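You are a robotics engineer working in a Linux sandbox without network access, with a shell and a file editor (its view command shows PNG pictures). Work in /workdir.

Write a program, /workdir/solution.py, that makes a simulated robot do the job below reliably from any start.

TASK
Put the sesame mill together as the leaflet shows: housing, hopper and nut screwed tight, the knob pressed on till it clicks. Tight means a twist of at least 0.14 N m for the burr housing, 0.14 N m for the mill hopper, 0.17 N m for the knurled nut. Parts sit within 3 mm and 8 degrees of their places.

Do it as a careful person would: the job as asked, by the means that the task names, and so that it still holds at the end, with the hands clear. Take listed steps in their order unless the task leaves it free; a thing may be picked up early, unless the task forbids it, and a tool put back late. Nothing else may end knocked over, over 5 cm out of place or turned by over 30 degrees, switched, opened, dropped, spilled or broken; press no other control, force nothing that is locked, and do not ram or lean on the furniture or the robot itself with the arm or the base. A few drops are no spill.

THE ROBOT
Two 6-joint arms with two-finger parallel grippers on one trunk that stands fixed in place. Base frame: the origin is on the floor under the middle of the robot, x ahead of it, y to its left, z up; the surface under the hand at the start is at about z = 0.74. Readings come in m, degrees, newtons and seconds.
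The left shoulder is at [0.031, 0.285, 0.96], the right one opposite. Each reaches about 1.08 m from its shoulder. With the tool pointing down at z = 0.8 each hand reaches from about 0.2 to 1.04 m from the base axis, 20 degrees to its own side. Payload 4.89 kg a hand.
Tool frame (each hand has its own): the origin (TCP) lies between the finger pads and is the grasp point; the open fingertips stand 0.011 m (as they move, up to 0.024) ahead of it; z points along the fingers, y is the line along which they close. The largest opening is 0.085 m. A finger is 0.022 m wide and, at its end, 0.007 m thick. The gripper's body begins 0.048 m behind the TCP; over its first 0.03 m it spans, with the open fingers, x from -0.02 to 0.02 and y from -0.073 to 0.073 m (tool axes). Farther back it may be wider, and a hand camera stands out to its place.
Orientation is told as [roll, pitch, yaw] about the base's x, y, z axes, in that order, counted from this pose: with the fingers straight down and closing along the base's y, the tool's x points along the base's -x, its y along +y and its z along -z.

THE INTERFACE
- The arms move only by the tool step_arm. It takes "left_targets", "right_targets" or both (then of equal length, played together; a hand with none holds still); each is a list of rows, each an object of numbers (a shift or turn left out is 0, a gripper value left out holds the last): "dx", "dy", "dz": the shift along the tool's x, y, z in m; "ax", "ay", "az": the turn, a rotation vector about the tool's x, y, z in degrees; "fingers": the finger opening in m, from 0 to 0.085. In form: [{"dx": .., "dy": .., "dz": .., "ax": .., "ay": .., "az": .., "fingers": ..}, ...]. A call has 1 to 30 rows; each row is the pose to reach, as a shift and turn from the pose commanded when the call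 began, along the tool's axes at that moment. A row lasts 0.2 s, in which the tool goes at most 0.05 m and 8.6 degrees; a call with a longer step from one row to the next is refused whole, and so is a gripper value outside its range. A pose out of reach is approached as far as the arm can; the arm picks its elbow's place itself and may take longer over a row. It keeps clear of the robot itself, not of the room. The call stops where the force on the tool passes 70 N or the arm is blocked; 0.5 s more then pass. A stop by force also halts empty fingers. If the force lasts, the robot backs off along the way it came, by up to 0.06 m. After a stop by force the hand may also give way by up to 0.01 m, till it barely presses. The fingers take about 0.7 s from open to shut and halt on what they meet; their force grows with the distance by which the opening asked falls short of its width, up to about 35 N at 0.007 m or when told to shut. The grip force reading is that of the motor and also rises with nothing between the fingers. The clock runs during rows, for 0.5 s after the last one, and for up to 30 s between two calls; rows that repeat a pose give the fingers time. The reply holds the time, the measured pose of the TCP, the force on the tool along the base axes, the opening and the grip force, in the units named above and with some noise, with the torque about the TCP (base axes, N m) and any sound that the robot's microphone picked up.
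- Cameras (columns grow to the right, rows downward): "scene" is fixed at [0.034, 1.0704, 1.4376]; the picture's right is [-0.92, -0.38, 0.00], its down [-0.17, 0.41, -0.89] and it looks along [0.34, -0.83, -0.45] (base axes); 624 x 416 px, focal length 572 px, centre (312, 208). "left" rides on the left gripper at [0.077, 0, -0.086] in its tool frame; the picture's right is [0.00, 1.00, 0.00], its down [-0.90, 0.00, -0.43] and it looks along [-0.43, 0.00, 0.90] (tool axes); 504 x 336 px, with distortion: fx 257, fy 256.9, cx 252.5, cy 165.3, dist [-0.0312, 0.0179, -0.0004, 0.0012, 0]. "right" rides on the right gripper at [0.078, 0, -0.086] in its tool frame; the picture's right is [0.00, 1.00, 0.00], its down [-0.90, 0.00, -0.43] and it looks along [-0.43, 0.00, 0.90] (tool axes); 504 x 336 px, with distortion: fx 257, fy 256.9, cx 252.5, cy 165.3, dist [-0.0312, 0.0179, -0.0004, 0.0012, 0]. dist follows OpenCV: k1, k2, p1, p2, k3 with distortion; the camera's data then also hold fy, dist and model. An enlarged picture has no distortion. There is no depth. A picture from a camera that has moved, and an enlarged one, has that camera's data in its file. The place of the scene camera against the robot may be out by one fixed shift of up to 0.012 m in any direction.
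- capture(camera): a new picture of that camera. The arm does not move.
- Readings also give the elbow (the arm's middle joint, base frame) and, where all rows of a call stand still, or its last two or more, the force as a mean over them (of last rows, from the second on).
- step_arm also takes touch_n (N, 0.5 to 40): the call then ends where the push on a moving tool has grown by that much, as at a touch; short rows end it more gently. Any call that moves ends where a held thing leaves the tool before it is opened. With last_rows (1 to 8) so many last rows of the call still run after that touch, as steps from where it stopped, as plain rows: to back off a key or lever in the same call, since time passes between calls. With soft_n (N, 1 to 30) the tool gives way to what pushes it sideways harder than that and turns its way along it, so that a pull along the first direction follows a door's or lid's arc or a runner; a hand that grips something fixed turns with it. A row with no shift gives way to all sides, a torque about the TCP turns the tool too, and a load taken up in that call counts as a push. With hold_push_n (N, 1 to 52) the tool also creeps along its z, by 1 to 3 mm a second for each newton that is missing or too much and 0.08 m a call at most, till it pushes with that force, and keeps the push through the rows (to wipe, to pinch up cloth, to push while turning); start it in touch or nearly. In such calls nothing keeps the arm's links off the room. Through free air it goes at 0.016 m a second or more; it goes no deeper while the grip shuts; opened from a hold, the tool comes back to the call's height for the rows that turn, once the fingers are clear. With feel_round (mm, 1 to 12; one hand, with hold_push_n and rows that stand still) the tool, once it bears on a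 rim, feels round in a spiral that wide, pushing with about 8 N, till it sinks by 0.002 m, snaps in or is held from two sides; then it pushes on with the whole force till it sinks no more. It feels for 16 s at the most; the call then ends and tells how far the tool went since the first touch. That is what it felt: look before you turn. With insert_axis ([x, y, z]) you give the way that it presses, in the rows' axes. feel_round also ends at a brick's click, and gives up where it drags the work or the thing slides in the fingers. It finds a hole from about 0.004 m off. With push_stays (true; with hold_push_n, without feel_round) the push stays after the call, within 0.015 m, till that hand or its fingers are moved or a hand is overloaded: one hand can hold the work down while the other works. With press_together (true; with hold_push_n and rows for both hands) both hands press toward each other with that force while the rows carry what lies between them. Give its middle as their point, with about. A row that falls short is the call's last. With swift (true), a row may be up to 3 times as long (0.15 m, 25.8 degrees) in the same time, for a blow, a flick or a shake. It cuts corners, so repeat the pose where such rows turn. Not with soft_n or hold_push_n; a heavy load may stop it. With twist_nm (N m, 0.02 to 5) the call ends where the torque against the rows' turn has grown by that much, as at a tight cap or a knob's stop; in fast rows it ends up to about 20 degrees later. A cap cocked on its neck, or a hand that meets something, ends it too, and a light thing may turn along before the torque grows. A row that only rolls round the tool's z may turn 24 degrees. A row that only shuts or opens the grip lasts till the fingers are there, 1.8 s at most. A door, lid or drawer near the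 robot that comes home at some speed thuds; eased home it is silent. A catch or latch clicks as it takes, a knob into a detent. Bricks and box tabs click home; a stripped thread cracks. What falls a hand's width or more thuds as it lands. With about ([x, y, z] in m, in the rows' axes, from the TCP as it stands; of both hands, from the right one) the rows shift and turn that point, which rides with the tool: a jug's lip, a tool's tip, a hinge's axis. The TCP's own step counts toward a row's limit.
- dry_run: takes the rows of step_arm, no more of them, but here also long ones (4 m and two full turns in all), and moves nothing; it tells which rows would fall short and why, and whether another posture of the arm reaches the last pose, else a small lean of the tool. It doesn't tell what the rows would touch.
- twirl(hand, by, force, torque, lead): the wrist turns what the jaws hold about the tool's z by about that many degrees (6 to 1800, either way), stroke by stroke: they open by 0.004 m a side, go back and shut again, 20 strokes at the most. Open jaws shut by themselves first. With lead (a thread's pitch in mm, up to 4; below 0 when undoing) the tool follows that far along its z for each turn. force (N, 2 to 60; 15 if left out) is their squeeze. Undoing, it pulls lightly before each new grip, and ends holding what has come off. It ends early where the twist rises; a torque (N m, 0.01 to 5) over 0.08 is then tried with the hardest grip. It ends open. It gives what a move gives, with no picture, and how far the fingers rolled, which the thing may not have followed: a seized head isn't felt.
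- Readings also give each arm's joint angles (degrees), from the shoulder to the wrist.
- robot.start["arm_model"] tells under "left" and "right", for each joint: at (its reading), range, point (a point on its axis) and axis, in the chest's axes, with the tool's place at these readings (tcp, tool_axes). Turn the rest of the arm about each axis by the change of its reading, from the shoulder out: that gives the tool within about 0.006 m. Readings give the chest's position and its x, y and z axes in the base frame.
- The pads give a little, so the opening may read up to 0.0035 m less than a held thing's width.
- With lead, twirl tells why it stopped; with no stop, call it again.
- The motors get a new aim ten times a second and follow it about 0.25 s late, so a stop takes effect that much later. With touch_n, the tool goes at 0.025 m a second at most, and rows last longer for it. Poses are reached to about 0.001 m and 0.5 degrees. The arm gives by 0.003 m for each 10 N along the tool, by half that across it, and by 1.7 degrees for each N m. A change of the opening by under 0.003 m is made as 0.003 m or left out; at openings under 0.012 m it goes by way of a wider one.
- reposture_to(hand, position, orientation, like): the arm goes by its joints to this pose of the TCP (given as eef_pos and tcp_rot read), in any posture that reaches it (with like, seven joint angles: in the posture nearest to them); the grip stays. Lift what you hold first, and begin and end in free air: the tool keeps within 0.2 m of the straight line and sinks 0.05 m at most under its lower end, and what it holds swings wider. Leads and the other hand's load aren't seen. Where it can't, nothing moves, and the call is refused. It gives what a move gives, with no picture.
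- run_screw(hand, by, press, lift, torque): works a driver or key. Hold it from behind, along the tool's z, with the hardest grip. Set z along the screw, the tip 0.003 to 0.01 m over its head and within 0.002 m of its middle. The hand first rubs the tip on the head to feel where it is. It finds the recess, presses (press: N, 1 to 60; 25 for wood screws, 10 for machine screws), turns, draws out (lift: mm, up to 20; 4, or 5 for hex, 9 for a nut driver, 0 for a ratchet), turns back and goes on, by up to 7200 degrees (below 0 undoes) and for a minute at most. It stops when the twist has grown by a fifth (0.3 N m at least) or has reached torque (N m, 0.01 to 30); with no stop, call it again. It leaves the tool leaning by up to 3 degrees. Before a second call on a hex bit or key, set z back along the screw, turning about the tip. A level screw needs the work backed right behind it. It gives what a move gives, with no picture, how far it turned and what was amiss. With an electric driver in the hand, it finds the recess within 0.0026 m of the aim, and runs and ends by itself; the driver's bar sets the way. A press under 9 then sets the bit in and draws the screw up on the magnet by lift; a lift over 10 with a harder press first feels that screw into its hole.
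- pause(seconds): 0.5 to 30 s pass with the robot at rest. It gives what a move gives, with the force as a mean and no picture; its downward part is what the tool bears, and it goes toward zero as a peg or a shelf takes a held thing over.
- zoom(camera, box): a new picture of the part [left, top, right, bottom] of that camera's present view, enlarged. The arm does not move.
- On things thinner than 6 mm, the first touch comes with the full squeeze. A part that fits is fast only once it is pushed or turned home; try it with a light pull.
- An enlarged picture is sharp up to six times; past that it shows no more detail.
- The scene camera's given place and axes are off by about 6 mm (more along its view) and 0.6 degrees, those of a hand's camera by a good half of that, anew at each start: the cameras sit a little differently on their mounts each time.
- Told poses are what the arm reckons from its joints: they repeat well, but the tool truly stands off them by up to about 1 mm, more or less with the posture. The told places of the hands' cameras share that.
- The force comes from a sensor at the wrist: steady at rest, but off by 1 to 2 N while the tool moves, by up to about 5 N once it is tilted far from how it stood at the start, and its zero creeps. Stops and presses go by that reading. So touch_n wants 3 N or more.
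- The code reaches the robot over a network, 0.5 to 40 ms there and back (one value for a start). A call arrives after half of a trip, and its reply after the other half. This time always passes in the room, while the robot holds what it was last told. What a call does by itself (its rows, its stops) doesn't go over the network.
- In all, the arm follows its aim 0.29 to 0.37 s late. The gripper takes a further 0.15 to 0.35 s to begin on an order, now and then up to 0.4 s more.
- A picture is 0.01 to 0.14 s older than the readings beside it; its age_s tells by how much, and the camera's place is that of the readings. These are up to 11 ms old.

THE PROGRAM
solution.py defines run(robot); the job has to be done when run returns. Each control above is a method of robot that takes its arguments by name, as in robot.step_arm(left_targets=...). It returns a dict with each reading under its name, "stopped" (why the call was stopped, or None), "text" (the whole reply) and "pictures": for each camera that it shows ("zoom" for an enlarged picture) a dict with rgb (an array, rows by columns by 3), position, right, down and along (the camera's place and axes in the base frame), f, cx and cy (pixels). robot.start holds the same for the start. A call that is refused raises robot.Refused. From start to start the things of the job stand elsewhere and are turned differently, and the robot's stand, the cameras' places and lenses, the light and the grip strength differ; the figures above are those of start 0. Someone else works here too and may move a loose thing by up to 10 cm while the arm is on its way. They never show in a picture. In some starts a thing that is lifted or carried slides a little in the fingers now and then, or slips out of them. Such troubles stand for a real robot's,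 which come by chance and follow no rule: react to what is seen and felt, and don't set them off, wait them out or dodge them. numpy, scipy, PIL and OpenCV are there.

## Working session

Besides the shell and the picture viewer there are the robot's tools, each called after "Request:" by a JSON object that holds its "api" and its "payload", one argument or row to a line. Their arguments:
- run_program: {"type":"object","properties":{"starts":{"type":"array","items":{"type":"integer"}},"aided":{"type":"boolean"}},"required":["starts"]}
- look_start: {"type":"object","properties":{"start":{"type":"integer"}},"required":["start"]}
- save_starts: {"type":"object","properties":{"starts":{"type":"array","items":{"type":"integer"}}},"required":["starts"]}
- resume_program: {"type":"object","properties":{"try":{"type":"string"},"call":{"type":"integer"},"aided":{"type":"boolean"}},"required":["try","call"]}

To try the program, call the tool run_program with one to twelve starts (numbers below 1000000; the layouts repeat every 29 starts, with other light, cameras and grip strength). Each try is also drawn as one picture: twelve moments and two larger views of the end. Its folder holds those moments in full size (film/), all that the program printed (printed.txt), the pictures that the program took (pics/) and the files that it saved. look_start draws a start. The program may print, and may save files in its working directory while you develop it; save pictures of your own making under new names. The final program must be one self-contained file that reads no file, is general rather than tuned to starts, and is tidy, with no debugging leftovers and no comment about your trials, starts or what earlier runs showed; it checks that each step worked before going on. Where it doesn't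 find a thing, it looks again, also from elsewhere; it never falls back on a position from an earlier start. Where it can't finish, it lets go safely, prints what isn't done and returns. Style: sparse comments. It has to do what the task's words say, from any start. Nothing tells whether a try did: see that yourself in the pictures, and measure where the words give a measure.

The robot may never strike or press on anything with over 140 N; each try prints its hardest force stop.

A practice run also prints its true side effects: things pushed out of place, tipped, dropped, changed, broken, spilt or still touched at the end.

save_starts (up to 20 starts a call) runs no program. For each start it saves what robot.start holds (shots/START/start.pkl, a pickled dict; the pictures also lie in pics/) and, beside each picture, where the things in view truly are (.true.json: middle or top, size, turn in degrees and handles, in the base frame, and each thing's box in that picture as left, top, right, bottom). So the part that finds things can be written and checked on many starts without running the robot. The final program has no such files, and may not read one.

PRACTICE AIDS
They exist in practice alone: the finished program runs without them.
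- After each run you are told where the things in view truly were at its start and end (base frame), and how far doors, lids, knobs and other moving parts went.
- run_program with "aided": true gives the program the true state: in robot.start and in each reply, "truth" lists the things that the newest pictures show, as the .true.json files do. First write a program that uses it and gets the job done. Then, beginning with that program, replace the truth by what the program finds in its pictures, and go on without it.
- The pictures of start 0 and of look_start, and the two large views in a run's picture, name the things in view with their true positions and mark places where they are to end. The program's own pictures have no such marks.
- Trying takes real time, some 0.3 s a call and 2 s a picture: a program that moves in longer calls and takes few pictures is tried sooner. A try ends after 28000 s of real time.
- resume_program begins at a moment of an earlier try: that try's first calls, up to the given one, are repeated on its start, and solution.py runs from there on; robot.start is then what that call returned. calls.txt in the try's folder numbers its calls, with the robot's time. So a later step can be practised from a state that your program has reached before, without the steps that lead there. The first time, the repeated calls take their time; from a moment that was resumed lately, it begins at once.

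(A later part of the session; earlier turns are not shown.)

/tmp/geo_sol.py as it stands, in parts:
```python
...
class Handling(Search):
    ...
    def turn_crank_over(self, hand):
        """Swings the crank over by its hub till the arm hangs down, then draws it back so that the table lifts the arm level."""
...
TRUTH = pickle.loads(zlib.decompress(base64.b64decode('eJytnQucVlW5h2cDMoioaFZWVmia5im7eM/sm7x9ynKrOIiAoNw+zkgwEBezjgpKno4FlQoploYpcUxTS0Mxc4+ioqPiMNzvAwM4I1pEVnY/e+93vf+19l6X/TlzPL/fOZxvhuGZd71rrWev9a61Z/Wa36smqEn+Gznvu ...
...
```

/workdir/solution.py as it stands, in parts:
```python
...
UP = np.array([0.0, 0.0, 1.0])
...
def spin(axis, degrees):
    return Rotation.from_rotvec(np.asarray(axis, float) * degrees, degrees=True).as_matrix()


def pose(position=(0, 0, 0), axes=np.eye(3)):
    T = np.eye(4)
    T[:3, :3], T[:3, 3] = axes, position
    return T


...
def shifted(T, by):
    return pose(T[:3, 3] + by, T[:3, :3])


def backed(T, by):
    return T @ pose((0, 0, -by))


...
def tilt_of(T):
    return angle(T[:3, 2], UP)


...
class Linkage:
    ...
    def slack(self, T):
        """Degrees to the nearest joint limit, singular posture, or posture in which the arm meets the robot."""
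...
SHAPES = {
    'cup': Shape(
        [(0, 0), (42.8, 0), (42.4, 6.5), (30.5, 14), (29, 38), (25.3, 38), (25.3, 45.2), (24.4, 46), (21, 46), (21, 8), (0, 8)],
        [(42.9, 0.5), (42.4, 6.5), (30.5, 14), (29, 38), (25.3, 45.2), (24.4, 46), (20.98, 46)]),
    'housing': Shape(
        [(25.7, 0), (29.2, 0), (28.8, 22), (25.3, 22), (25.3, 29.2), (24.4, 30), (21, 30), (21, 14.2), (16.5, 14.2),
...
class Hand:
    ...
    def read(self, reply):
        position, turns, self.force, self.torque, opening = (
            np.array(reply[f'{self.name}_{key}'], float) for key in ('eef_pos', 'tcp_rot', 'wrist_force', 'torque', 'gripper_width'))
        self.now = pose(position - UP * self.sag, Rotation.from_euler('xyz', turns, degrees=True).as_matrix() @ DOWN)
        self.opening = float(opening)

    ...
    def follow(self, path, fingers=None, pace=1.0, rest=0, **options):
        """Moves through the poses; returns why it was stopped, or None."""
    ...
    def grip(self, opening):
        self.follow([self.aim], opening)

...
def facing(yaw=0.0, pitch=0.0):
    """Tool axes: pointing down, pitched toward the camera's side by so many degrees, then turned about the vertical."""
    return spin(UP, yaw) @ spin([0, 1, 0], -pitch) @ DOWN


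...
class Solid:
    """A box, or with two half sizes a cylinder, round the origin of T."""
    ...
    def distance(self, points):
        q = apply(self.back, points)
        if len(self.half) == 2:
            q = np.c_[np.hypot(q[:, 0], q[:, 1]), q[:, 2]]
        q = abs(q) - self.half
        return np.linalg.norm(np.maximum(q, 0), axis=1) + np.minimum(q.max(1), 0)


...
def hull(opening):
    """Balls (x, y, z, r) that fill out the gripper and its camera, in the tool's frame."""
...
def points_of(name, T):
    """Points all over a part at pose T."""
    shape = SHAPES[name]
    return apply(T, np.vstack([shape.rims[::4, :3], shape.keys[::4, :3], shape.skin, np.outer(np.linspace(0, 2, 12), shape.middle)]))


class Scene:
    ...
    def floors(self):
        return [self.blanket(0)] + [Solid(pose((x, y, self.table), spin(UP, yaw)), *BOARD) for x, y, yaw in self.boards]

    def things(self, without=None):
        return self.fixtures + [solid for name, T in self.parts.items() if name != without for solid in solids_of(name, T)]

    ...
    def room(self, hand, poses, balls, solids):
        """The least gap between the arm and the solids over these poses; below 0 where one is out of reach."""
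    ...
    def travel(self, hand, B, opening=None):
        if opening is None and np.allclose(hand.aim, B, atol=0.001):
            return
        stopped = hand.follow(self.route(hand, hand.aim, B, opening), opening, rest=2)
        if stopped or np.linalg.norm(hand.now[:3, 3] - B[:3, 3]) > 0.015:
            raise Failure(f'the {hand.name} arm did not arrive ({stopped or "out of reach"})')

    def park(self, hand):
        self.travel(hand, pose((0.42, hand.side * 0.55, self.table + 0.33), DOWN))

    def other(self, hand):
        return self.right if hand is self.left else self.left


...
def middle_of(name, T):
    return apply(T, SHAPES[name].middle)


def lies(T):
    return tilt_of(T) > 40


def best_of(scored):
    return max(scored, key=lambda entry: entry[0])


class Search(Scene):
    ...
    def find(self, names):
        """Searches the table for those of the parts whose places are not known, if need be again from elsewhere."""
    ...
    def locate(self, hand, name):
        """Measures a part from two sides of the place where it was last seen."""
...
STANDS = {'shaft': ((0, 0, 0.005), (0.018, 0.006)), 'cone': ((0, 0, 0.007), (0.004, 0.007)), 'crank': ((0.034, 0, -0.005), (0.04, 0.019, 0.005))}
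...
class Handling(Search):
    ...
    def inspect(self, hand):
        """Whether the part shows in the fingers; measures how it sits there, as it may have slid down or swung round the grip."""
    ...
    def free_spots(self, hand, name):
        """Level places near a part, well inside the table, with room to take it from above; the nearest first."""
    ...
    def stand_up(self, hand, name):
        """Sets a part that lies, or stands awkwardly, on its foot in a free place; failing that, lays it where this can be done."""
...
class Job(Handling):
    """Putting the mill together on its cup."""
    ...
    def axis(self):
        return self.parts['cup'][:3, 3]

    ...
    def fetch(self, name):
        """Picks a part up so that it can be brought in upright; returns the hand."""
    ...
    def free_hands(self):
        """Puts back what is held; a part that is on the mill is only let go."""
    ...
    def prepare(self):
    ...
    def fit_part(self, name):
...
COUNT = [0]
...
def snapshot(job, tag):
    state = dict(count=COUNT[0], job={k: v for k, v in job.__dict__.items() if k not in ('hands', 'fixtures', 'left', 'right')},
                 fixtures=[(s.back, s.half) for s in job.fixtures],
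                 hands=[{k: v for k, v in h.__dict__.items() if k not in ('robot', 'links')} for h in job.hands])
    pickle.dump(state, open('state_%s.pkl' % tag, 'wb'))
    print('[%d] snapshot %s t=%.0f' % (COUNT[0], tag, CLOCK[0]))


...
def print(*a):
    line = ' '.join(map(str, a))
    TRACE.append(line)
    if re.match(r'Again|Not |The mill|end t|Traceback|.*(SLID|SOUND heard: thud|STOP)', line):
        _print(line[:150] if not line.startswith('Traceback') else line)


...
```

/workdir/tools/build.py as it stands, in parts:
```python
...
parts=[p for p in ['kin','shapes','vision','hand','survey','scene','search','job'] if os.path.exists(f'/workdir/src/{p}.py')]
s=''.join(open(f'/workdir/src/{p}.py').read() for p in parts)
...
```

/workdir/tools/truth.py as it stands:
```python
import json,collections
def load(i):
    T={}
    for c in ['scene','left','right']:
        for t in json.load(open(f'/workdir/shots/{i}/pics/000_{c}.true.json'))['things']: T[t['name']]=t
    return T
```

```bash
cd /workdir && cat > exp/u1.py <<'EOF'
PLANS = {1: 'housing:lie shaft:lie cone:lie crank:flip nut:flip', 3: 'housing:flip ring:lie lid:flip crank:flip', 6: 'cone:flip ring:flip hopper:lie lid:lie',
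         7: 'hopper:flip ring:lie cone:lie housing:none shaft:lie'}


def topple(job, name):
    job.find([name])
    hand = job.left if job.parts[name][1, 3] > 0 else job.right
    spots = [s for s in job.free_spots(hand, name) if name not in STANDS or np.linalg.norm(s[:2] - job.parts[name][:2, 3]) > 0.07]
    hand = job.fetch(name)
    best = []
    for k, spot in enumerate(spots[:10]):
        for yaw in range(-90, 91, 30):
            R = pose(axes=facing(yaw, 72))
            pts = points_of(name, R @ hand.held)
            mid = middle_of(name, R @ hand.held)
            goal = shifted(R, np.r_[spot[:2] - mid[:2], spot[2] + 0.003 - pts[:, 2].min()])
            goal = shifted(goal, UP * max(0, 0.002 - job.room(hand, [goal], hull(hand.width + 0.02), job.floors())) * (hand.links.slack(goal) > 2))
            gap = min(s.distance(points_of(name, goal @ hand.held)).min() for s in job.things())
            best.append((min(job.merit(hand, goal, hand.width + 0.02, name), 14) - k * 0.3 + min(gap, 0.025) * 400 - abs(yaw) / 90, goal))
    merit, goal = best_of(best)
    job.travel(hand, shifted(goal, UP * 0.03))
    hand.follow([goal], rest=1)
    hand.part = None
    hand.grip(hand.width + 0.02)
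    hand.follow([shifted(backed(goal, 0.05), UP * 0.04)], pace=0.5)


def flip(job, name):
    for _ in range(3):
        job.find([name])
        hand = job.left if job.parts[name][1, 3] > 0 else job.right
        job.park(job.other(hand))
        job.locate(hand, name)
        T = job.parts[name]
        if tilt_of(T) > 140:
            break
        if name in STANDS and name not in job.origins:
            job.fixtures.append(Solid(T @ pose(STANDS[name][0]), *STANDS[name][1]))
            job.origins[name] = T
        if name == 'cone' and not lies(T):
            return_to = topple(job, name)
            continue
        job.parts[name] = T @ pose(UP * SHAPES[name].height, spin([1, 0, 0], 180))
        job.turn_crank_over(hand) if name == 'crank' else job.stand_up(hand, name)
        job.parts[name] = job.parts[name] @ pose(UP * SHAPES[name].height, spin([1, 0, 0], 180))
    job.parts.pop(name)


def main(robot):
    job = Job(robot)
    job.prepare()
    k = min(PLANS, key=lambda k: np.abs(np.array(TRUTH[k]['mill cup']['centre'][:2]) - job.axis[:2]).sum())
    for item in PLANS[k].split():
        name, how = item.split(':')
        snapshot(job, 'up_' + name)
        try:
            try:
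                {'lie': topple, 'flip': flip, 'none': lambda *a: 0}[how](job, name)
            except Failure as trouble:
                print('Again (upsetting):', trouble)
                job.free_hands()
            snapshot(job, 'down_' + name)
            if name in ('housing', 'shaft'):
                job.fit_part(name)
                print('Not a failure:', item, 'fitted', COUNT[0])
                continue
            for attempt in range(4):
                try:
                    hand = job.fetch(name)
                    ok = job.inspect(hand)
                    job.free_hands()
                    print('Not a failure:', item, ok, COUNT[0])
                    break
                except Failure as trouble:
                    print('Again:', trouble, COUNT[0])
                    job.free_hands()
        except Failure as trouble:
            print('Not done:', item, trouble, COUNT[0])
    for hand in job.hands:
        job.park(hand)
EOF
cat tools/build.py; python tools/build.py --exp exp/u1.py && python -c "
import ast;ast.parse(open('/workdir/solution.py').read())"
```

```text
import sys, pickle, zlib, base64, re, argparse
a=argparse.ArgumentParser(); a.add_argument('--exp'); a.add_argument('--state'); a.add_argument('--final',action='store_true'); a.add_argument('--out',default='/workdir/solution.py')
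a=a.parse_args()
import os
parts=[p for p in ['kin','shapes','vision','hand','survey','scene','search','job'] if os.path.exists(f'/workdir/src/{p}.py')]
s=''.join(open(f'/workdir/src/{p}.py').read() for p in parts)
enc=lambda o: repr(base64.b64encode(zlib.compress(pickle.dumps(o))).decode())
if a.final:
    s=''.join(l for l in s.splitlines(True) if not l.rstrip().endswith('# DEV'))
else:
    s=s.replace('def run(robot):','def main(robot):')
    s+=open('/workdir/src/dev.py').read()
    exec(open('/workdir/tools/truth.py').read())
    st=pickle.load(open('/workdir/shots/0/start.pkl','rb'))
    pics={h:dict(st['pictures'][h],rgb=st['pictures'][h]['rgb']*0) for h in('left','right')}
    s+='\nMODEL = '+enc({'arm_model':st['arm_model'],'pictures':pics,'chest position':st['chest position']})+'\n'
    if a.exp:
        s+='TRUTH = pickle.loads(zlib.decompress(base64.b64decode(%s)))\n'%enc([load(i) for i in range(29)])
    s+='STATE = '+(enc(pickle.load(open(a.state,'rb'))) if a.state else 'None')+'\n'
    if a.exp: s+='\n\n'+open(a.exp).read()
open(a.out,'w').write(s)
compile(s,'solution.py','exec')
```

Request:
{"api": "run_program", "payload": {
  "starts": [1,3,6,7]
}}

```text
start 1: the program ran to its end; ended at 1696 s after 1054 calls; force stops 0; side effects: none; picture: runs/040_start1/film.png
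truly, at the start (base frame, m): mill cup middle [0.512, 0.022, 0.763], turned 26.0 degrees; mill shaft middle [0.614, 0.235, 0.803], turned -86.0 degrees; cone burr middle [0.489, 0.288, 0.762], turned -39.0 degrees; ring burr middle [0.626, 0.377, 0.761], turned 49.0 degrees; spacer sleeve middle [0.527, 0.416, 0.771], turned -42.0 degrees; hopper lid middle [0.436, -0.094, 0.748], turned -85.0 degrees; mill crank middle [0.61, -0.296, 0.768], turned -98.0 degrees; burr housing middle [0.386, 0.091, 0.755], turned 168.0 degrees; mill hopper middle [0.498, -0.179, 0.772], turned 28.0 degrees; knurled nut middle [0.487, -0.324, 0.757], turned -40.0 degrees; crank knob middle [0.419, -0.509, 0.752], turned -100.0 degrees; burr board middle [0.518, 0.309, 0.752], turned -86.0 degrees; crank board middle [0.516, -0.322, 0.749], turned -98.0 degrees; mill leaflet middle [0.812, -0.05, 0.873], turned -94.0 degrees
truly, at the end (base frame, m): mill cup middle [0.512, 0.021, 0.763], turned 25.0 degrees; mill shaft middle [0.512, 0.021, 0.833], turned -69.0 degrees; cone burr middle [0.567, 0.276, 0.76], turned 151.0 degrees; ring burr middle [0.626, 0.377, 0.761], turned 49.0 degrees; spacer sleeve middle [0.527, 0.416, 0.771], turned -42.0 degrees; hopper lid middle [0.436, -0.094, 0.748], turned -85.0 degrees; mill crank middle [0.612, -0.301, 0.768], turned -95.0 degrees; burr housing middle [0.512, 0.021, 0.793], turned 109.0 degrees; mill hopper middle [0.498, -0.179, 0.772], turned 28.0 degrees; knurled nut middle [0.457, -0.328, 0.762], turned 83.0 degrees; crank knob middle [0.419, -0.509, 0.752], turned -100.0 degrees; crank board middle [0.516, -0.322, 0.749], turned -98.0 degrees; napkin middle [0.612, -0.744, 0.763], its own corners [[0.62, -0.76, 0.74], [0.703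, -0.728, 0.741], [0.552, -0.725, 0.793], [0.517, -0.701, 0.741]], 15% lying open; burr board middle [0.518, 0.309, 0.752], turned -86.0 degrees
Not a failure: housing:lie fitted 213
[227] STOP 0.0067 0.0853 stopped in row 2 (left hand): the arm was blocked (forearm on something outside); the commanded pose is now the measured one
[298] held shaft (600.0 72.8 822.6 t49.6>-150 y167.5) SLID match 0.48 (47.2 -0.1 -49.4 t57.8>-180 y132.2) -> (42.5 -0.5 -54.8 t49.9>-180 y137.4) kept 
Not a failure: shaft:lie fitted 305
Again: the cone is not where it was 379
Again: the cone is not where it was 477
Again: the cone is not where it was 613
Again: the cone was not found 750
Again (upsetting): the crank was not gripped
Not a failure: crank:flip True 783
[832] STOP 0.0383 0.0 stopped in row 20 (right hand): the held thing left the tool; the commanded pose is now the measured one
Again (upsetting): the nut slipped out
Again: the nut is not where it was 855
Again: the nut is not where it was 924
Again: the nut was not found 988
Again: the nut was not found 1052
end t=1696 calls=1054

start 3: the program ran to its end; ended at 783 s after 393 calls; force stops 0; side effects: none; picture: runs/040_start3/film.png
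truly, at the start (base frame, m): mill cup middle [0.6, -0.069, 0.763], turned 24.0 degrees; mill shaft middle [0.66, 0.195, 0.803], turned -79.0 degrees; cone burr middle [0.556, 0.286, 0.762], turned -158.0 degrees; ring burr middle [0.442, 0.19, 0.761], turned -79.0 degrees; spacer sleeve middle [0.509, 0.376, 0.771], turned 177.0 degrees; hopper lid middle [0.514, -0.248, 0.757], turned -148.0 degrees; mill crank middle [0.673, -0.32, 0.768], turned -88.0 degrees; burr housing middle [0.619, 0.112, 0.76], turned -65.0 degrees; mill hopper middle [0.42, -0.388, 0.77], turned -21.0 degrees; knurled nut middle [0.577, -0.391, 0.757], turned 48.0 degrees; crank knob middle [0.514, -0.427, 0.761], turned 128.0 degrees; burr board middle [0.556, 0.255, 0.752], turned -79.0 degrees; crank board middle [0.584, -0.361, 0.749], turned -88.0 degrees; mill leaflet middle [0.859, -0.083, 0.873], turned -94.0 degrees
truly, at the end (base frame, m): mill cup middle [0.601, -0.069, 0.763], turned 26.0 degrees; mill shaft middle [0.66, 0.195, 0.803], turned -79.0 degrees; cone burr middle [0.556, 0.286, 0.762], turned -158.0 degrees; ring burr middle [0.473, 0.207, 0.761], turned 13.0 degrees; spacer sleeve middle [0.509, 0.376, 0.771], turned 177.0 degrees; hopper lid middle [0.495, -0.228, 0.756], turned -97.0 degrees; mill crank middle [0.673, -0.325, 0.768], turned -88.0 degrees; burr housing middle [0.601, -0.069, 0.793], turned -142.0 degrees; mill hopper middle [0.42, -0.388, 0.77], turned -21.0 degrees; knurled nut middle [0.577, -0.391, 0.757], turned 48.0 degrees; crank knob middle [0.514, -0.427, 0.761], turned 129.0 degrees; crank board middle [0.584, -0.361, 0.749], turned -88.0 degrees
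[195] STOP 0.0581 0.085 stopped in row 1 (left hand): the arm was blocked (forearm on something outside); the commanded pose is now the measured one
Not a failure: housing:flip fitted 239
Not a failure: ring:lie True 297
Again (upsetting): the lid is not where it was
Not a failure: lid:flip True 360
Again (upsetting): the crank was not gripped
Not a failure: crank:flip True 392
end t=782 calls=393

start 6: the program ran to its end; ended at 1685 s after 910 calls; force stops 0; side effects: none; picture: runs/040_start6/film.png
truly, at the start (base frame, m): mill cup middle [0.469, -0.079, 0.763], turned 168.0 degrees; mill shaft middle [0.527, 0.126, 0.803], turned -89.0 degrees; cone burr middle [0.484, 0.21, 0.762], turned -25.0 degrees; ring burr middle [0.312, 0.187, 0.761], turned 21.0 degrees; spacer sleeve middle [0.578, 0.368, 0.762], turned -18.0 degrees; hopper lid middle [0.566, -0.191, 0.748], turned -72.0 degrees; mill crank middle [0.554, -0.332, 0.768], turned -86.0 degrees; burr housing middle [0.449, 0.095, 0.764], turned 20.0 degrees; mill hopper middle [0.336, -0.175, 0.765], turned 60.0 degrees; knurled nut middle [0.423, -0.378, 0.757], turned 3.0 degrees; crank knob middle [0.582, -0.113, 0.752], turned -126.0 degrees; crank board middle [0.467, -0.377, 0.749], turned -86.0 degrees; burr board middle [0.435, 0.203, 0.752], turned -89.0 degrees; mill leaflet middle [0.777, -0.02, 0.873], turned -80.0 degrees
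truly, at the end (base frame, m): mill cup middle [0.469, -0.079, 0.763], turned 168.0 degrees; mill shaft middle [0.527, 0.126, 0.803], turned -89.0 degrees; cone burr middle [0.546, 0.202, 0.76], turned -67.0 degrees; ring burr middle [0.371, 0.171, 0.761], turned -111.0 degrees; spacer sleeve middle [0.578, 0.368, 0.762], turned -18.0 degrees; hopper lid middle [0.598, -0.206, 0.748], turned -157.0 degrees; mill crank middle [0.554, -0.332, 0.768], turned -86.0 degrees; burr housing middle [0.449, 0.095, 0.764], turned 20.0 degrees; mill hopper middle [0.368, -0.137, 0.765], turned 11.0 degrees; knurled nut middle [0.423, -0.378, 0.757], turned 3.0 degrees; crank knob middle [0.582, -0.113, 0.752], turned -126.0 degrees; crank board middle [0.467, -0.377, 0.749], turned -86.0 degrees; napkin middle [0.562, -0.794, 0.763], its own corners [[0.57, -0.81, 0.74], [0.653, -0.778, 0.741], [0.502, -0.775, 0.793], [0.467, -0.751, 0.741]], 15% lying open
Again (upsetting): the cone is not where it was
Again: the cone is not where it was 189
Again: the cone is not where it was 268
Again: the cone is not where it was 309
Again: the cone is not where it was 355
Again: the ring does not stay upright 498
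[564] STOP 0.0296 0.085 stopped in row 3 (left hand): the held thing left the tool; the commanded pose is now the measured one
Again: the ring slipped out 566
Again: the ring does not stay upright 673
Again: the ring does not stay upright 764
[832] held hopper (367.4 -135.7 752.7 t0.3>100 y119.9) SLID match 0.70 (25.3 0.1 -27.1 t58.1>180 y-179.4) -> (31.0 0.1 -31.9 t58.6>180 y-179.6) kept 0
Not a failure: hopper:lie True 855
Not a failure: lid:lie True 909
end t=1685 calls=910

start 7: the program ran to its end; ended at 1372 s after 774 calls; force stops 0; side effects: none; picture: runs/040_start7/film.png
truly, at the start (base frame, m): mill cup middle [0.512, -0.062, 0.763], turned -20.0 degrees; mill shaft middle [0.627, 0.173, 0.803], turned -87.0 degrees; cone burr middle [0.555, 0.289, 0.762], turned -12.0 degrees; ring burr middle [0.527, 0.354, 0.761], turned 65.0 degrees; spacer sleeve middle [0.415, 0.344, 0.771], turned 70.0 degrees; hopper lid middle [0.454, -0.451, 0.757], turned -98.0 degrees; mill crank middle [0.597, -0.329, 0.768], turned -94.0 degrees; burr housing middle [0.408, 0.132, 0.764], turned 146.0 degrees; mill hopper middle [0.62, 0.042, 0.765], turned -101.0 degrees; knurled nut middle [0.53, -0.306, 0.757], turned -88.0 degrees; crank knob middle [0.501, -0.191, 0.752], turned -75.0 degrees; burr board middle [0.534, 0.249, 0.752], turned -87.0 degrees; crank board middle [0.505, -0.361, 0.749], turned -94.0 degrees; mill leaflet middle [0.809, -0.107, 0.873], turned -87.0 degrees
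truly, at the end (base frame, m): mill cup middle [0.513, -0.065, 0.763], turned -24.0 degrees; mill shaft middle [0.456, -0.017, 0.745], turned 70.0 degrees; cone burr middle [0.642, 0.33, 0.762], turned -60.0 degrees; ring burr middle [0.506, 0.333, 0.761], turned -1.0 degrees; spacer sleeve middle [0.416, 0.343, 0.771], turned 70.0 degrees; hopper lid middle [0.454, -0.451, 0.757], turned -98.0 degrees; mill crank middle [0.597, -0.329, 0.768], turned -94.0 degrees; burr housing middle [0.513, -0.065, 0.793], turned 77.0 degrees; mill hopper middle [0.612, 0.039, 0.769], turned -149.0 degrees; knurled nut middle [0.53, -0.306, 0.757], turned -88.0 degrees; crank knob middle [0.501, -0.191, 0.752], turned -75.0 degrees; crank board middle [0.505, -0.361, 0.749], turned -94.0 degrees; napkin middle [0.612, -0.794, 0.763], its own corners [[0.62, -0.81, 0.74], [0.703, -0.778, 0.741], [0.552, -0.775, 0.793], [0.517, -0.751, 0.741]], 15% lying open
Again: the hopper is not where it was 183
Again: the hopper is not where it was 291
Again: the hopper was not found 433
Again: the hopper was not found 574
Not a failure: ring:lie True 627
[641] STOP 0.018 0.0852 stopped in row 2 (left hand): the arm was blocked (forearm on something outside); the commanded pose is now the measured one
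Not a failure: cone:lie True 677
Not a failure: housing:none fitted 717
[731] STOP 0.0072 0.0852 stopped in row 2 (left hand): the arm was blocked (forearm on something outside); the commanded pose is now the measured one
[767] held shaft (608.0 -63.8 821.5 t50.6>179 y-140.6) SLID match 0.34 (43.9 -0.4 -55.4 t57.9>-180 y-133.3) -> (38.8 -1.8 -60.6 t50.6>179 y-140.3) kep
Not a failure: shaft:lie fitted 773
end t=1372 calls=774
```

```bash
cd /workdir && grep -v "^calibrate\|calibrate cup" runs/040_start1/trace.txt | sed -n '14,200p' | grep -v "stroke" | cut -c1-200 | head -120
```

```text
[103] locate housing (385.5 90.5 740.9 t0.0>-89 y168.3) match 0.80 0.64 free (385.6 90.6 741.0 t0.3>-100 y-0.1)
[110] gripped housing 0.0575 merit 18.0 (386.1 90.9 771.9 t0.1>139 y3.6)
[115] snapshot down_housing t=228
[135] glance housing (338.6 94.6 768.4 t179.5>60 y-180.0) housing 0.59 @0.3390,0.0935,0.7552
[140] locate housing (338.5 93.4 769.7 t179.5>65 y-96.7) match 0.71 0.47 free (338.4 93.3 769.8 t179.5>65 y-180.0)
stand up 17.36883556651671 (347.2 92.4 767.5 t39.8>-7 y-6.3) (385.6 86.0 769.4 t90.0>30 y-60.0) (387.5 87.1 778.1 t50.0>-150 y30.0)
[147] gripped housing 0.0581 merit 18.0 (347.5 92.3 766.7 t40.0>-7 y-6.3)
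[150] held housing (385.8 85.2 789.1 t90.0>31 y-59.4) kept match 0.64 (-8.9 0.1 -3.5 t139.8>0 y-90.0) -> (-8.9 -0.9 -3.6 t139.8>1 y-88.9) kept 0.64
[158] locate housing (384.9 84.9 769.9 t89.3>29 y120.2) match 0.57 0.48 free (384.9 84.9 769.9 t89.3>29 y29.8)
stand up 17.336697429791297 (409.4 98.3 778.3 t54.3>29 y28.8) (398.0 92.1 740.2 t0.0>-139 y-175.1) (391.1 88.1 768.2 t35.0>-150 y30.0)
[165] gripped housing 0.0575 merit 18.0 (409.5 98.1 777.8 t54.4>29 y28.7)
[168] held housing (398.9 91.2 761.3 t0.6>2 y-177.8) kept match 0.64 (-9.9 0.4 -27.3 t34.9>-0 y150.5) -> (-8.9 -0.7 -26.9 t35.6>-1 y147.3) kept 0.32
[176] locate housing (398.2 92.9 740.7 t0.0>-87 y-176.1) match 0.80 0.65 free (398.2 93.0 740.8 t0.4>-98 y-0.1)
[183] gripped housing 0.0581 merit 18.0 (398.5 92.0 770.5 t0.2>-149 y4.0)
[186] mill cup (512.5 22.1 740.2 t0.0>2 y0.0) match 0.78
[187] held housing (493.0 76.2 803.6 t0.1>44 y-69.9) kept match 0.72 (-0.4 0.8 -29.8 t0.2>26 y179.9) -> (-0.5 -0.7 -29.9 t0.2>-36 y179.8) kept 0.72
[191] lowered housing left 5.0 palm -68.6 True [1.1 0.1 0.1]
[191] snapshot housing_on t=386
Not a failure: housing:lie fitted 213
[213] snapshot up_shaft t=427
[217] locate shaft (613.8 235.4 750.0 t0.0>-106 y-25.0) match 0.68 0.51 free (614.0 235.7 749.9 t0.4>-118 y0.0)
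[224] gripped shaft 0.0073 merit 18.0 (613.6 235.5 845.7 t0.2>-58 y5.0)
[227] STOP 0.0067 0.0853 stopped in row 2 (left hand): the arm was blocked (forearm on something outside); the commanded pose is now the measured one
[229] snapshot down_shaft t=453
[249] glance shaft (745.4 238.5 742.4 t92.4>179 y-0.8) shaft 0.40 @0.6930,0.2380,0.7444
[253] glance shaft (737.4 242.1 766.5 t98.1>-180 y-0.1) shaft 0.39 @0.6740,0.2395,0.7534
[255] glance shaft (827.9 356.2 747.4 t91.8>7 y-174.3) shaft 0.01 @0.8977,0.3497,0.7444
[258] glance shaft (374.1 321.0 749.3 t93.1>93 y-90.1) shaft 0.22 @0.3690,0.3670,0.7534
[262] glance shaft (521.4 -187.4 747.2 t86.0>-9 y-8.9) shaft 0.23 @0.5738,-0.1967,0.7444
[266] glance shaft (668.0 230.3 750.0 t90.2>94 y-60.0) shaft 0.28 @0.6584,0.3005,0.7534
[270] glance shaft (542.7 438.9 747.0 t88.4>3 y-0.9) shaft 0.36 @0.6072,0.4442,0.7534
[274] glance shaft (809.3 -255.1 750.0 t93.3>180 y0.0) shaft 0.31 @0.7514,-0.2617,0.7444
[278] glance shaft (468.3 -438.6 756.5 t95.6>174 y-5.9) shaft 0.28 @0.4110,-0.4379,0.7534
[282] glance shaft (542.7 438.7 747.3 t88.6>4 y11.7) shaft 0.36 @0.5933,0.4372,0.7534
[287] locate shaft (744.2 239.3 753.8 t91.4>179 y87.0) match 0.49 0.39 free (744.2 239.3 753.2 t91.4>179 y1.4)
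[294] gripped shaft 0.0081 merit 18.0 (677.5 240.4 768.8 t33.6>179 y-0.6)
[297] mill housing (512.6 20.4 778.4 t0.0>-87 y109.0) match 0.80
[298] held shaft (600.0 72.8 822.6 t49.6>-150 y167.5) SLID match 0.48 (47.2 -0.1 -49.4 t57.8>-180 y132.2) -> (42.5 -0.5 -54.8 t49.9>-180 y137.4) kept 0.33
[302] lowered shaft left 0.5 palm -85.3 True [-1.4 -1.8  4.5]
Not a failure: shaft:lie fitted 305
[305] snapshot up_cone t=591
[309] locate cone (488.8 287.8 749.1 t0.0>-151 y21.3) match 0.76 0.74 free (488.8 288.0 749.7 t1.0>-136 y-0.0)
[316] gripped cone 0.0181 merit 18.0 (488.3 287.9 787.7 t0.5>13 y-8.8)
[322] snapshot down_cone t=620
[343] glance cone (566.2 289.5 763.0 t88.1>-87 y-87.3) cone 0.44 @0.5660,0.2785,0.7595
[347] glance cone (649.5 166.7 763.1 t103.1>94 y-88.8) cone 0.29 @0.6520,0.1825,0.7595
[351] glance cone (664.8 -209.8 749.0 t97.6>-98 y91.8) cone 0.17 @0.6455,-0.2235,0.7595
[352] glance cone (938.4 -511.1 752.3 t98.0>-15 y165.0) cone 0.14 @0.9675,-0.4980,0.7505
[355] glance cone (906.4 168.0 765.4 t177.1>-156 y180.0) cone 0.03 @0.9230,0.1855,0.7505
[359] glance cone (727.9 -580.0 759.2 t111.0>91 y-89.5) cone 0.10 @0.7350,-0.5515,0.7505
[362] glance cone (461.8 -158.3 755.5 t103.2>-97 y87.4) cone 0.31 @0.4470,-0.1695,0.7505
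[366] glance cone (630.6 241.4 753.9 t97.3>-178 y-0.1) cone 0.23 @0.6115,0.2350,0.7595
[370] glance cone (411.9 151.1 766.3 t105.9>94 y-88.6) cone 0.25 @0.3965,0.1615,0.7595
[374] glance cone (762.7 -254.7 747.2 t94.5>-94 y71.7) cone 0.22 @0.7740,-0.2700,0.7505
[379] locate cone (564.6 289.8 765.3 t96.4>-84 y172.2) match 0.22 0.10 free (564.8 289.9 764.8 t96.4>-84 y106.9)
Again: the cone is not where it was 379
[399] glance cone (565.4 291.6 764.4 t97.5>-85 y106.1) cone 0.36 @0.5660,0.2785,0.7595
[403] glance cone (664.7 -209.7 749.0 t98.2>-98 y92.1) cone 0.18 @0.6455,-0.2235,0.7595
[407] glance cone (903.5 167.2 765.8 t179.4>-175 y180.0) cone 0.00 @0.9205,0.1855,0.7505
[409] glance cone (953.0 -538.8 739.2 t1.3>-104 y-0.0) cone 0.00 @0.9415,-0.5555,0.7505
[411] glance cone (939.9 -513.1 752.3 t98.0>-15 y165.1) cone 0.20 @0.9675,-0.5000,0.7505
[414] glance cone (462.1 -158.6 755.7 t102.6>-98 y87.6) cone 0.32 @0.4470,-0.1695,0.7505
[418] glance cone (630.8 241.3 753.9 t97.6>-178 y0.1) cone 0.22 @0.6115,0.2350,0.7595
[422] glance cone (728.1 -581.7 753.9 t101.4>92 y-89.4) cone 0.08 @0.7355,-0.5515,0.7505
[423] glance cone (998.2 369.3 753.1 t105.3>49 y-133.5) cone 0.17 @0.9900,0.3840,0.7533
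[427] glance cone (409.9 150.1 762.2 t105.8>93 y-89.0) cone 0.26 @0.3965,0.1615,0.7595
[443] glance cone (565.9 290.4 760.8 t91.7>-86 y87.9) cone 0.47 @0.5660,0.2775,0.7595
[445] glance cone (685.3 -200.5 762.7 t97.2>74 y-104.9) cone 0.17 @0.6735,-0.1980,0.7595
[449] glance cone (628.9 449.3 754.4 t92.1>-86 y78.2) cone 0.36 @0.6230,0.4340,0.7595
[452] glance cone (394.6 433.2 753.1 t91.2>-86 y138.7) cone 0.38 @0.3810,0.4185,0.7595
[456] glance cone (377.7 -434.8 747.2 t92.3>82 y-113.4) cone 0.38 @0.3730,-0.4210,0.7595
[457] glance cone (320.3 -580.3 752.1 t87.4>-8 y1.4) cone 0.27 @0.3355,-0.5735,0.7505
[461] glance cone (621.5 -467.5 757.0 t94.6>82 y-87.9) cone 0.29 @0.6105,-0.4525,0.7595
[465] glance cone (803.6 508.7 751.0 t90.0>102 y8.2) cone 0.14 @0.7875,0.5055,0.7505
[469] glance cone (610.8 229.0 765.5 t99.1>100 y-75.1) cone 0.26 @0.6135,0.2405,0.7595
[472] glance cone (403.9 -208.1 755.5 t101.8>91 y-89.9) cone 0.16 @0.4015,-0.1985,0.7595
[477] locate cone (564.8 289.8 767.1 t96.6>-85 y173.2) match 0.23 0.21 free (564.9 289.9 765.5 t96.6>-85 y90.4)
Again: the cone is not where it was 477
[493] glance cone (565.8 290.1 760.3 t92.3>-86 y114.6) cone 0.40 @0.5660,0.2775,0.7595
[495] glance cone (319.8 -581.6 749.2 t86.9>-8 y3.9) cone 0.25 @0.3375,-0.5740,0.7505
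[499] glance cone (629.4 449.2 759.7 t92.7>-86 y82.8) cone 0.35 @0.6230,0.4340,0.7595
[503] glance cone (667.8 -226.7 764.3 t105.4>172 y-12.9) cone 0.17 @0.6455,-0.2120,0.7595
[506] glance cone (379.6 432.5 748.0 t91.6>-87 y84.8) cone 0.38 @0.3810,0.4185,0.7595
[509] glance cone (377.5 -434.7 745.7 t92.2>82 y-114.8) cone 0.37 @0.3730,-0.4210,0.7595
[513] glance cone (629.7 -469.4 747.1 t94.3>83 y-111.0) cone 0.28 @0.6130,-0.4525,0.7595
[517] glance cone (611.2 228.7 764.7 t99.3>101 y-75.5) cone 0.26 @0.6135,0.2405,0.7595
[520] glance cone (379.1 281.1 748.5 t92.8>5 y-149.8) cone 0.15 @0.3935,0.2860,0.7595
[522] glance cone (641.3 365.1 751.5 t96.8>-71 y121.1) cone 0.23 @0.6295,0.3400,0.7595
[538] glance cone (565.8 289.8 765.5 t92.4>-86 y82.5) cone 0.33 @0.5685,0.2760,0.7595
[540] glance cone (990.0 -429.6 742.5 t1.8>-57 y0.0) cone 0.07 @0.9745,-0.4160,0.7505
[541] glance cone (1006.6 -327.6 749.1 t93.2>80 y-87.1) cone 0.28 @0.9980,-0.3145,0.7505
[544] glance cone (397.3 171.4 757.2 t94.4>95 y-91.6) cone 0.29 @0.3945,0.1855,0.7595
[547] glance cone (662.8 -208.5 749.3 t94.0>-96 y97.9) cone 0.20 @0.6480,-0.2210,0.7595
[549] glance cone (658.5 -413.1 751.5 t97.7>-46 y135.0) cone 0.01 @0.6845,-0.4365,0.7505
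[552] glance cone (525.4 -191.0 746.9 t85.3>-14 y-14.3) cone 0.12 @0.5505,-0.2095,0.7505
[555] glance cone (441.4 -192.4 752.0 t106.9>3 y-179.4) cone 0.17 @0.4430,-0.1940,0.7505
[559] glance cone (610.3 248.6 765.6 t92.8>-97 y91.1) cone 0.20 @0.6105,0.2375,0.7595
[563] glance cone (925.6 -277.1 751.7 t96.0>-17 y165.3) cone 0.14 @0.9240,-0.2975,0.7505
[583] glance cone (565.5 289.6 762.3 t88.1>-85 y-107.4) cone 0.32 @0.5660,0.2765,0.7595
[587] glance cone (669.5 -237.7 761.0 t98.1>172 y-0.2) cone 0.18 @0.6455,-0.2235,0.7595
[588] glance cone (946.8 -493.5 764.4 t170.9>168 y-180.0) cone 0.01 @0.9515,-0.4900,0.7505
[592] glance cone (754.3 -578.5 755.6 t103.0>116 y-60.9) cone 0.06 @0.7350,-0.5495,0.7505
[595] glance cone (462.1 -158.3 754.9 t102.1>-98 y87.7) cone 0.33 @0.4450,-0.1695,0.7505
[599] glance cone (630.8 241.5 753.9 t97.0>-178 y0.1) cone 0.22 @0.6115,0.2350,0.7595
[600] glance cone (921.8 183.1 740.3 t1.8>169 y0.0) cone 0.01 @0.9255,0.1880,0.7505
[601] glance cone (999.2 385.2 752.1 t93.9>55 y-117.7) cone 0.22 @0.9895,0.3840,0.7533
[605] glance cone (405.3 150.7 765.9 t106.1>94 y-89.1) cone 0.26 @0.3985,0.1615,0.7595
[608] glance cone (417.3 -204.4 749.4 t96.8>172 y-0.8) cone 0.23 @0.4040,-0.2050,0.7595
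[613] locate cone (449.5 -182.6 745.3 t89.8>82 y-6.9) match 0.30 0.33 free (449.4 -182.6 746.6 t89.8>82 y11.8)
Again: the cone is not where it was 613
[629] glance cone (565.8 290.7 761.1 t91.7>-86 y88.6) cone 0.39 @0.5665,0.2775,0.7595
[633] glance cone (668.0 -227.3 764.8 t105.7>172 y-14.6) cone 0.18 @0.6455,-0.2120,0.7595
[636] glance cone (379.8 432.5 747.4 t91.4>-87 y80.2) cone 0.39 @0.3810,0.4185,0.7595
[638] glance cone (319.9 -580.6 752.4 t87.1>-7 y5.6) cone 0.24 @0.3375,-0.5735,0.7505
[642] glance cone (631.5 449.1 761.1 t92.8>-86 y83.5) cone 0.36 @0.6230,0.4340,0.7595
[646] glance cone (381.3 -435.2 753.4 t92.7>82 y-109.9) cone 0.37 @0.3730,-0.4210,0.7595
[650] glance cone (629.8 -469.2 746.6 t94.1>83 y-111.1) cone 0.26 @0.6105,-0.4525,0.7595
[653] glance cone (378.2 298.2 755.4 t94.1>4 y176.6) cone 0.13 @0.3935,0.2860,0.7595
[657] glance cone (516.3 -146.6 755.5 t102.5>122 y-59.5) cone 0.08 @0.5045,-0.1410,0.7505
[660] glance cone (403.8 -204.5 750.9 t103.1>91 y-89.5) cone 0.21 @0.4015,-0.1985,0.7595
```

```bash
cd /workdir && cat tools/showlog.py; python tools/build.py --out /tmp/sol.py; python tools/showlog.py 040_start1 040_start6 -k 'locate.*(cone|nut)' -c 6 -s 0.5
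```

```text
import sys,pickle
src=''.join(open(f'/workdir/src/{p}.py').read() for p in ['kin','shapes','vision'])
exec(src); exec(open('/workdir/tools/dbg.py').read())
def mk(d):
    s=Shot.__new__(Shot); s.__dict__.update(d); s.cache={}; return s
def loadlog(run):
    import glob
    f=glob.glob(f'/workdir/runs/{run}*/log.pkl')[0] if not run.startswith('/') else run
    return [(n,tag,name,[mk(d) for d in shots],T,text) for n,tag,name,shots,T,text in pickle.load(open(f,'rb'))]
if __name__=='__main__':
    import argparse,re
    a=argparse.ArgumentParser(); a.add_argument('run',nargs='+'); a.add_argument('-k',default=''); a.add_argument('-c',type=int,default=3); a.add_argument('-s',type=float,default=1); a.add_argument('-n',action='store_true')
    a=a.parse_args(); ims=[]
    for run in a.run:
      for n,tag,name,shots,T,text in loadlog(run):
        lab=f'{n} {tag} {name}'
        if re.search(a.k,lab):
            for s in shots: ims.append(overlay(s,[(SHAPES[name],T)] if name in SHAPES and T is not None and not a.n else [],run[-7:]+' '+lab+' '+text[:12]))
    print(len(ims)); grid(ims,a.c,s=a.s)
32
```

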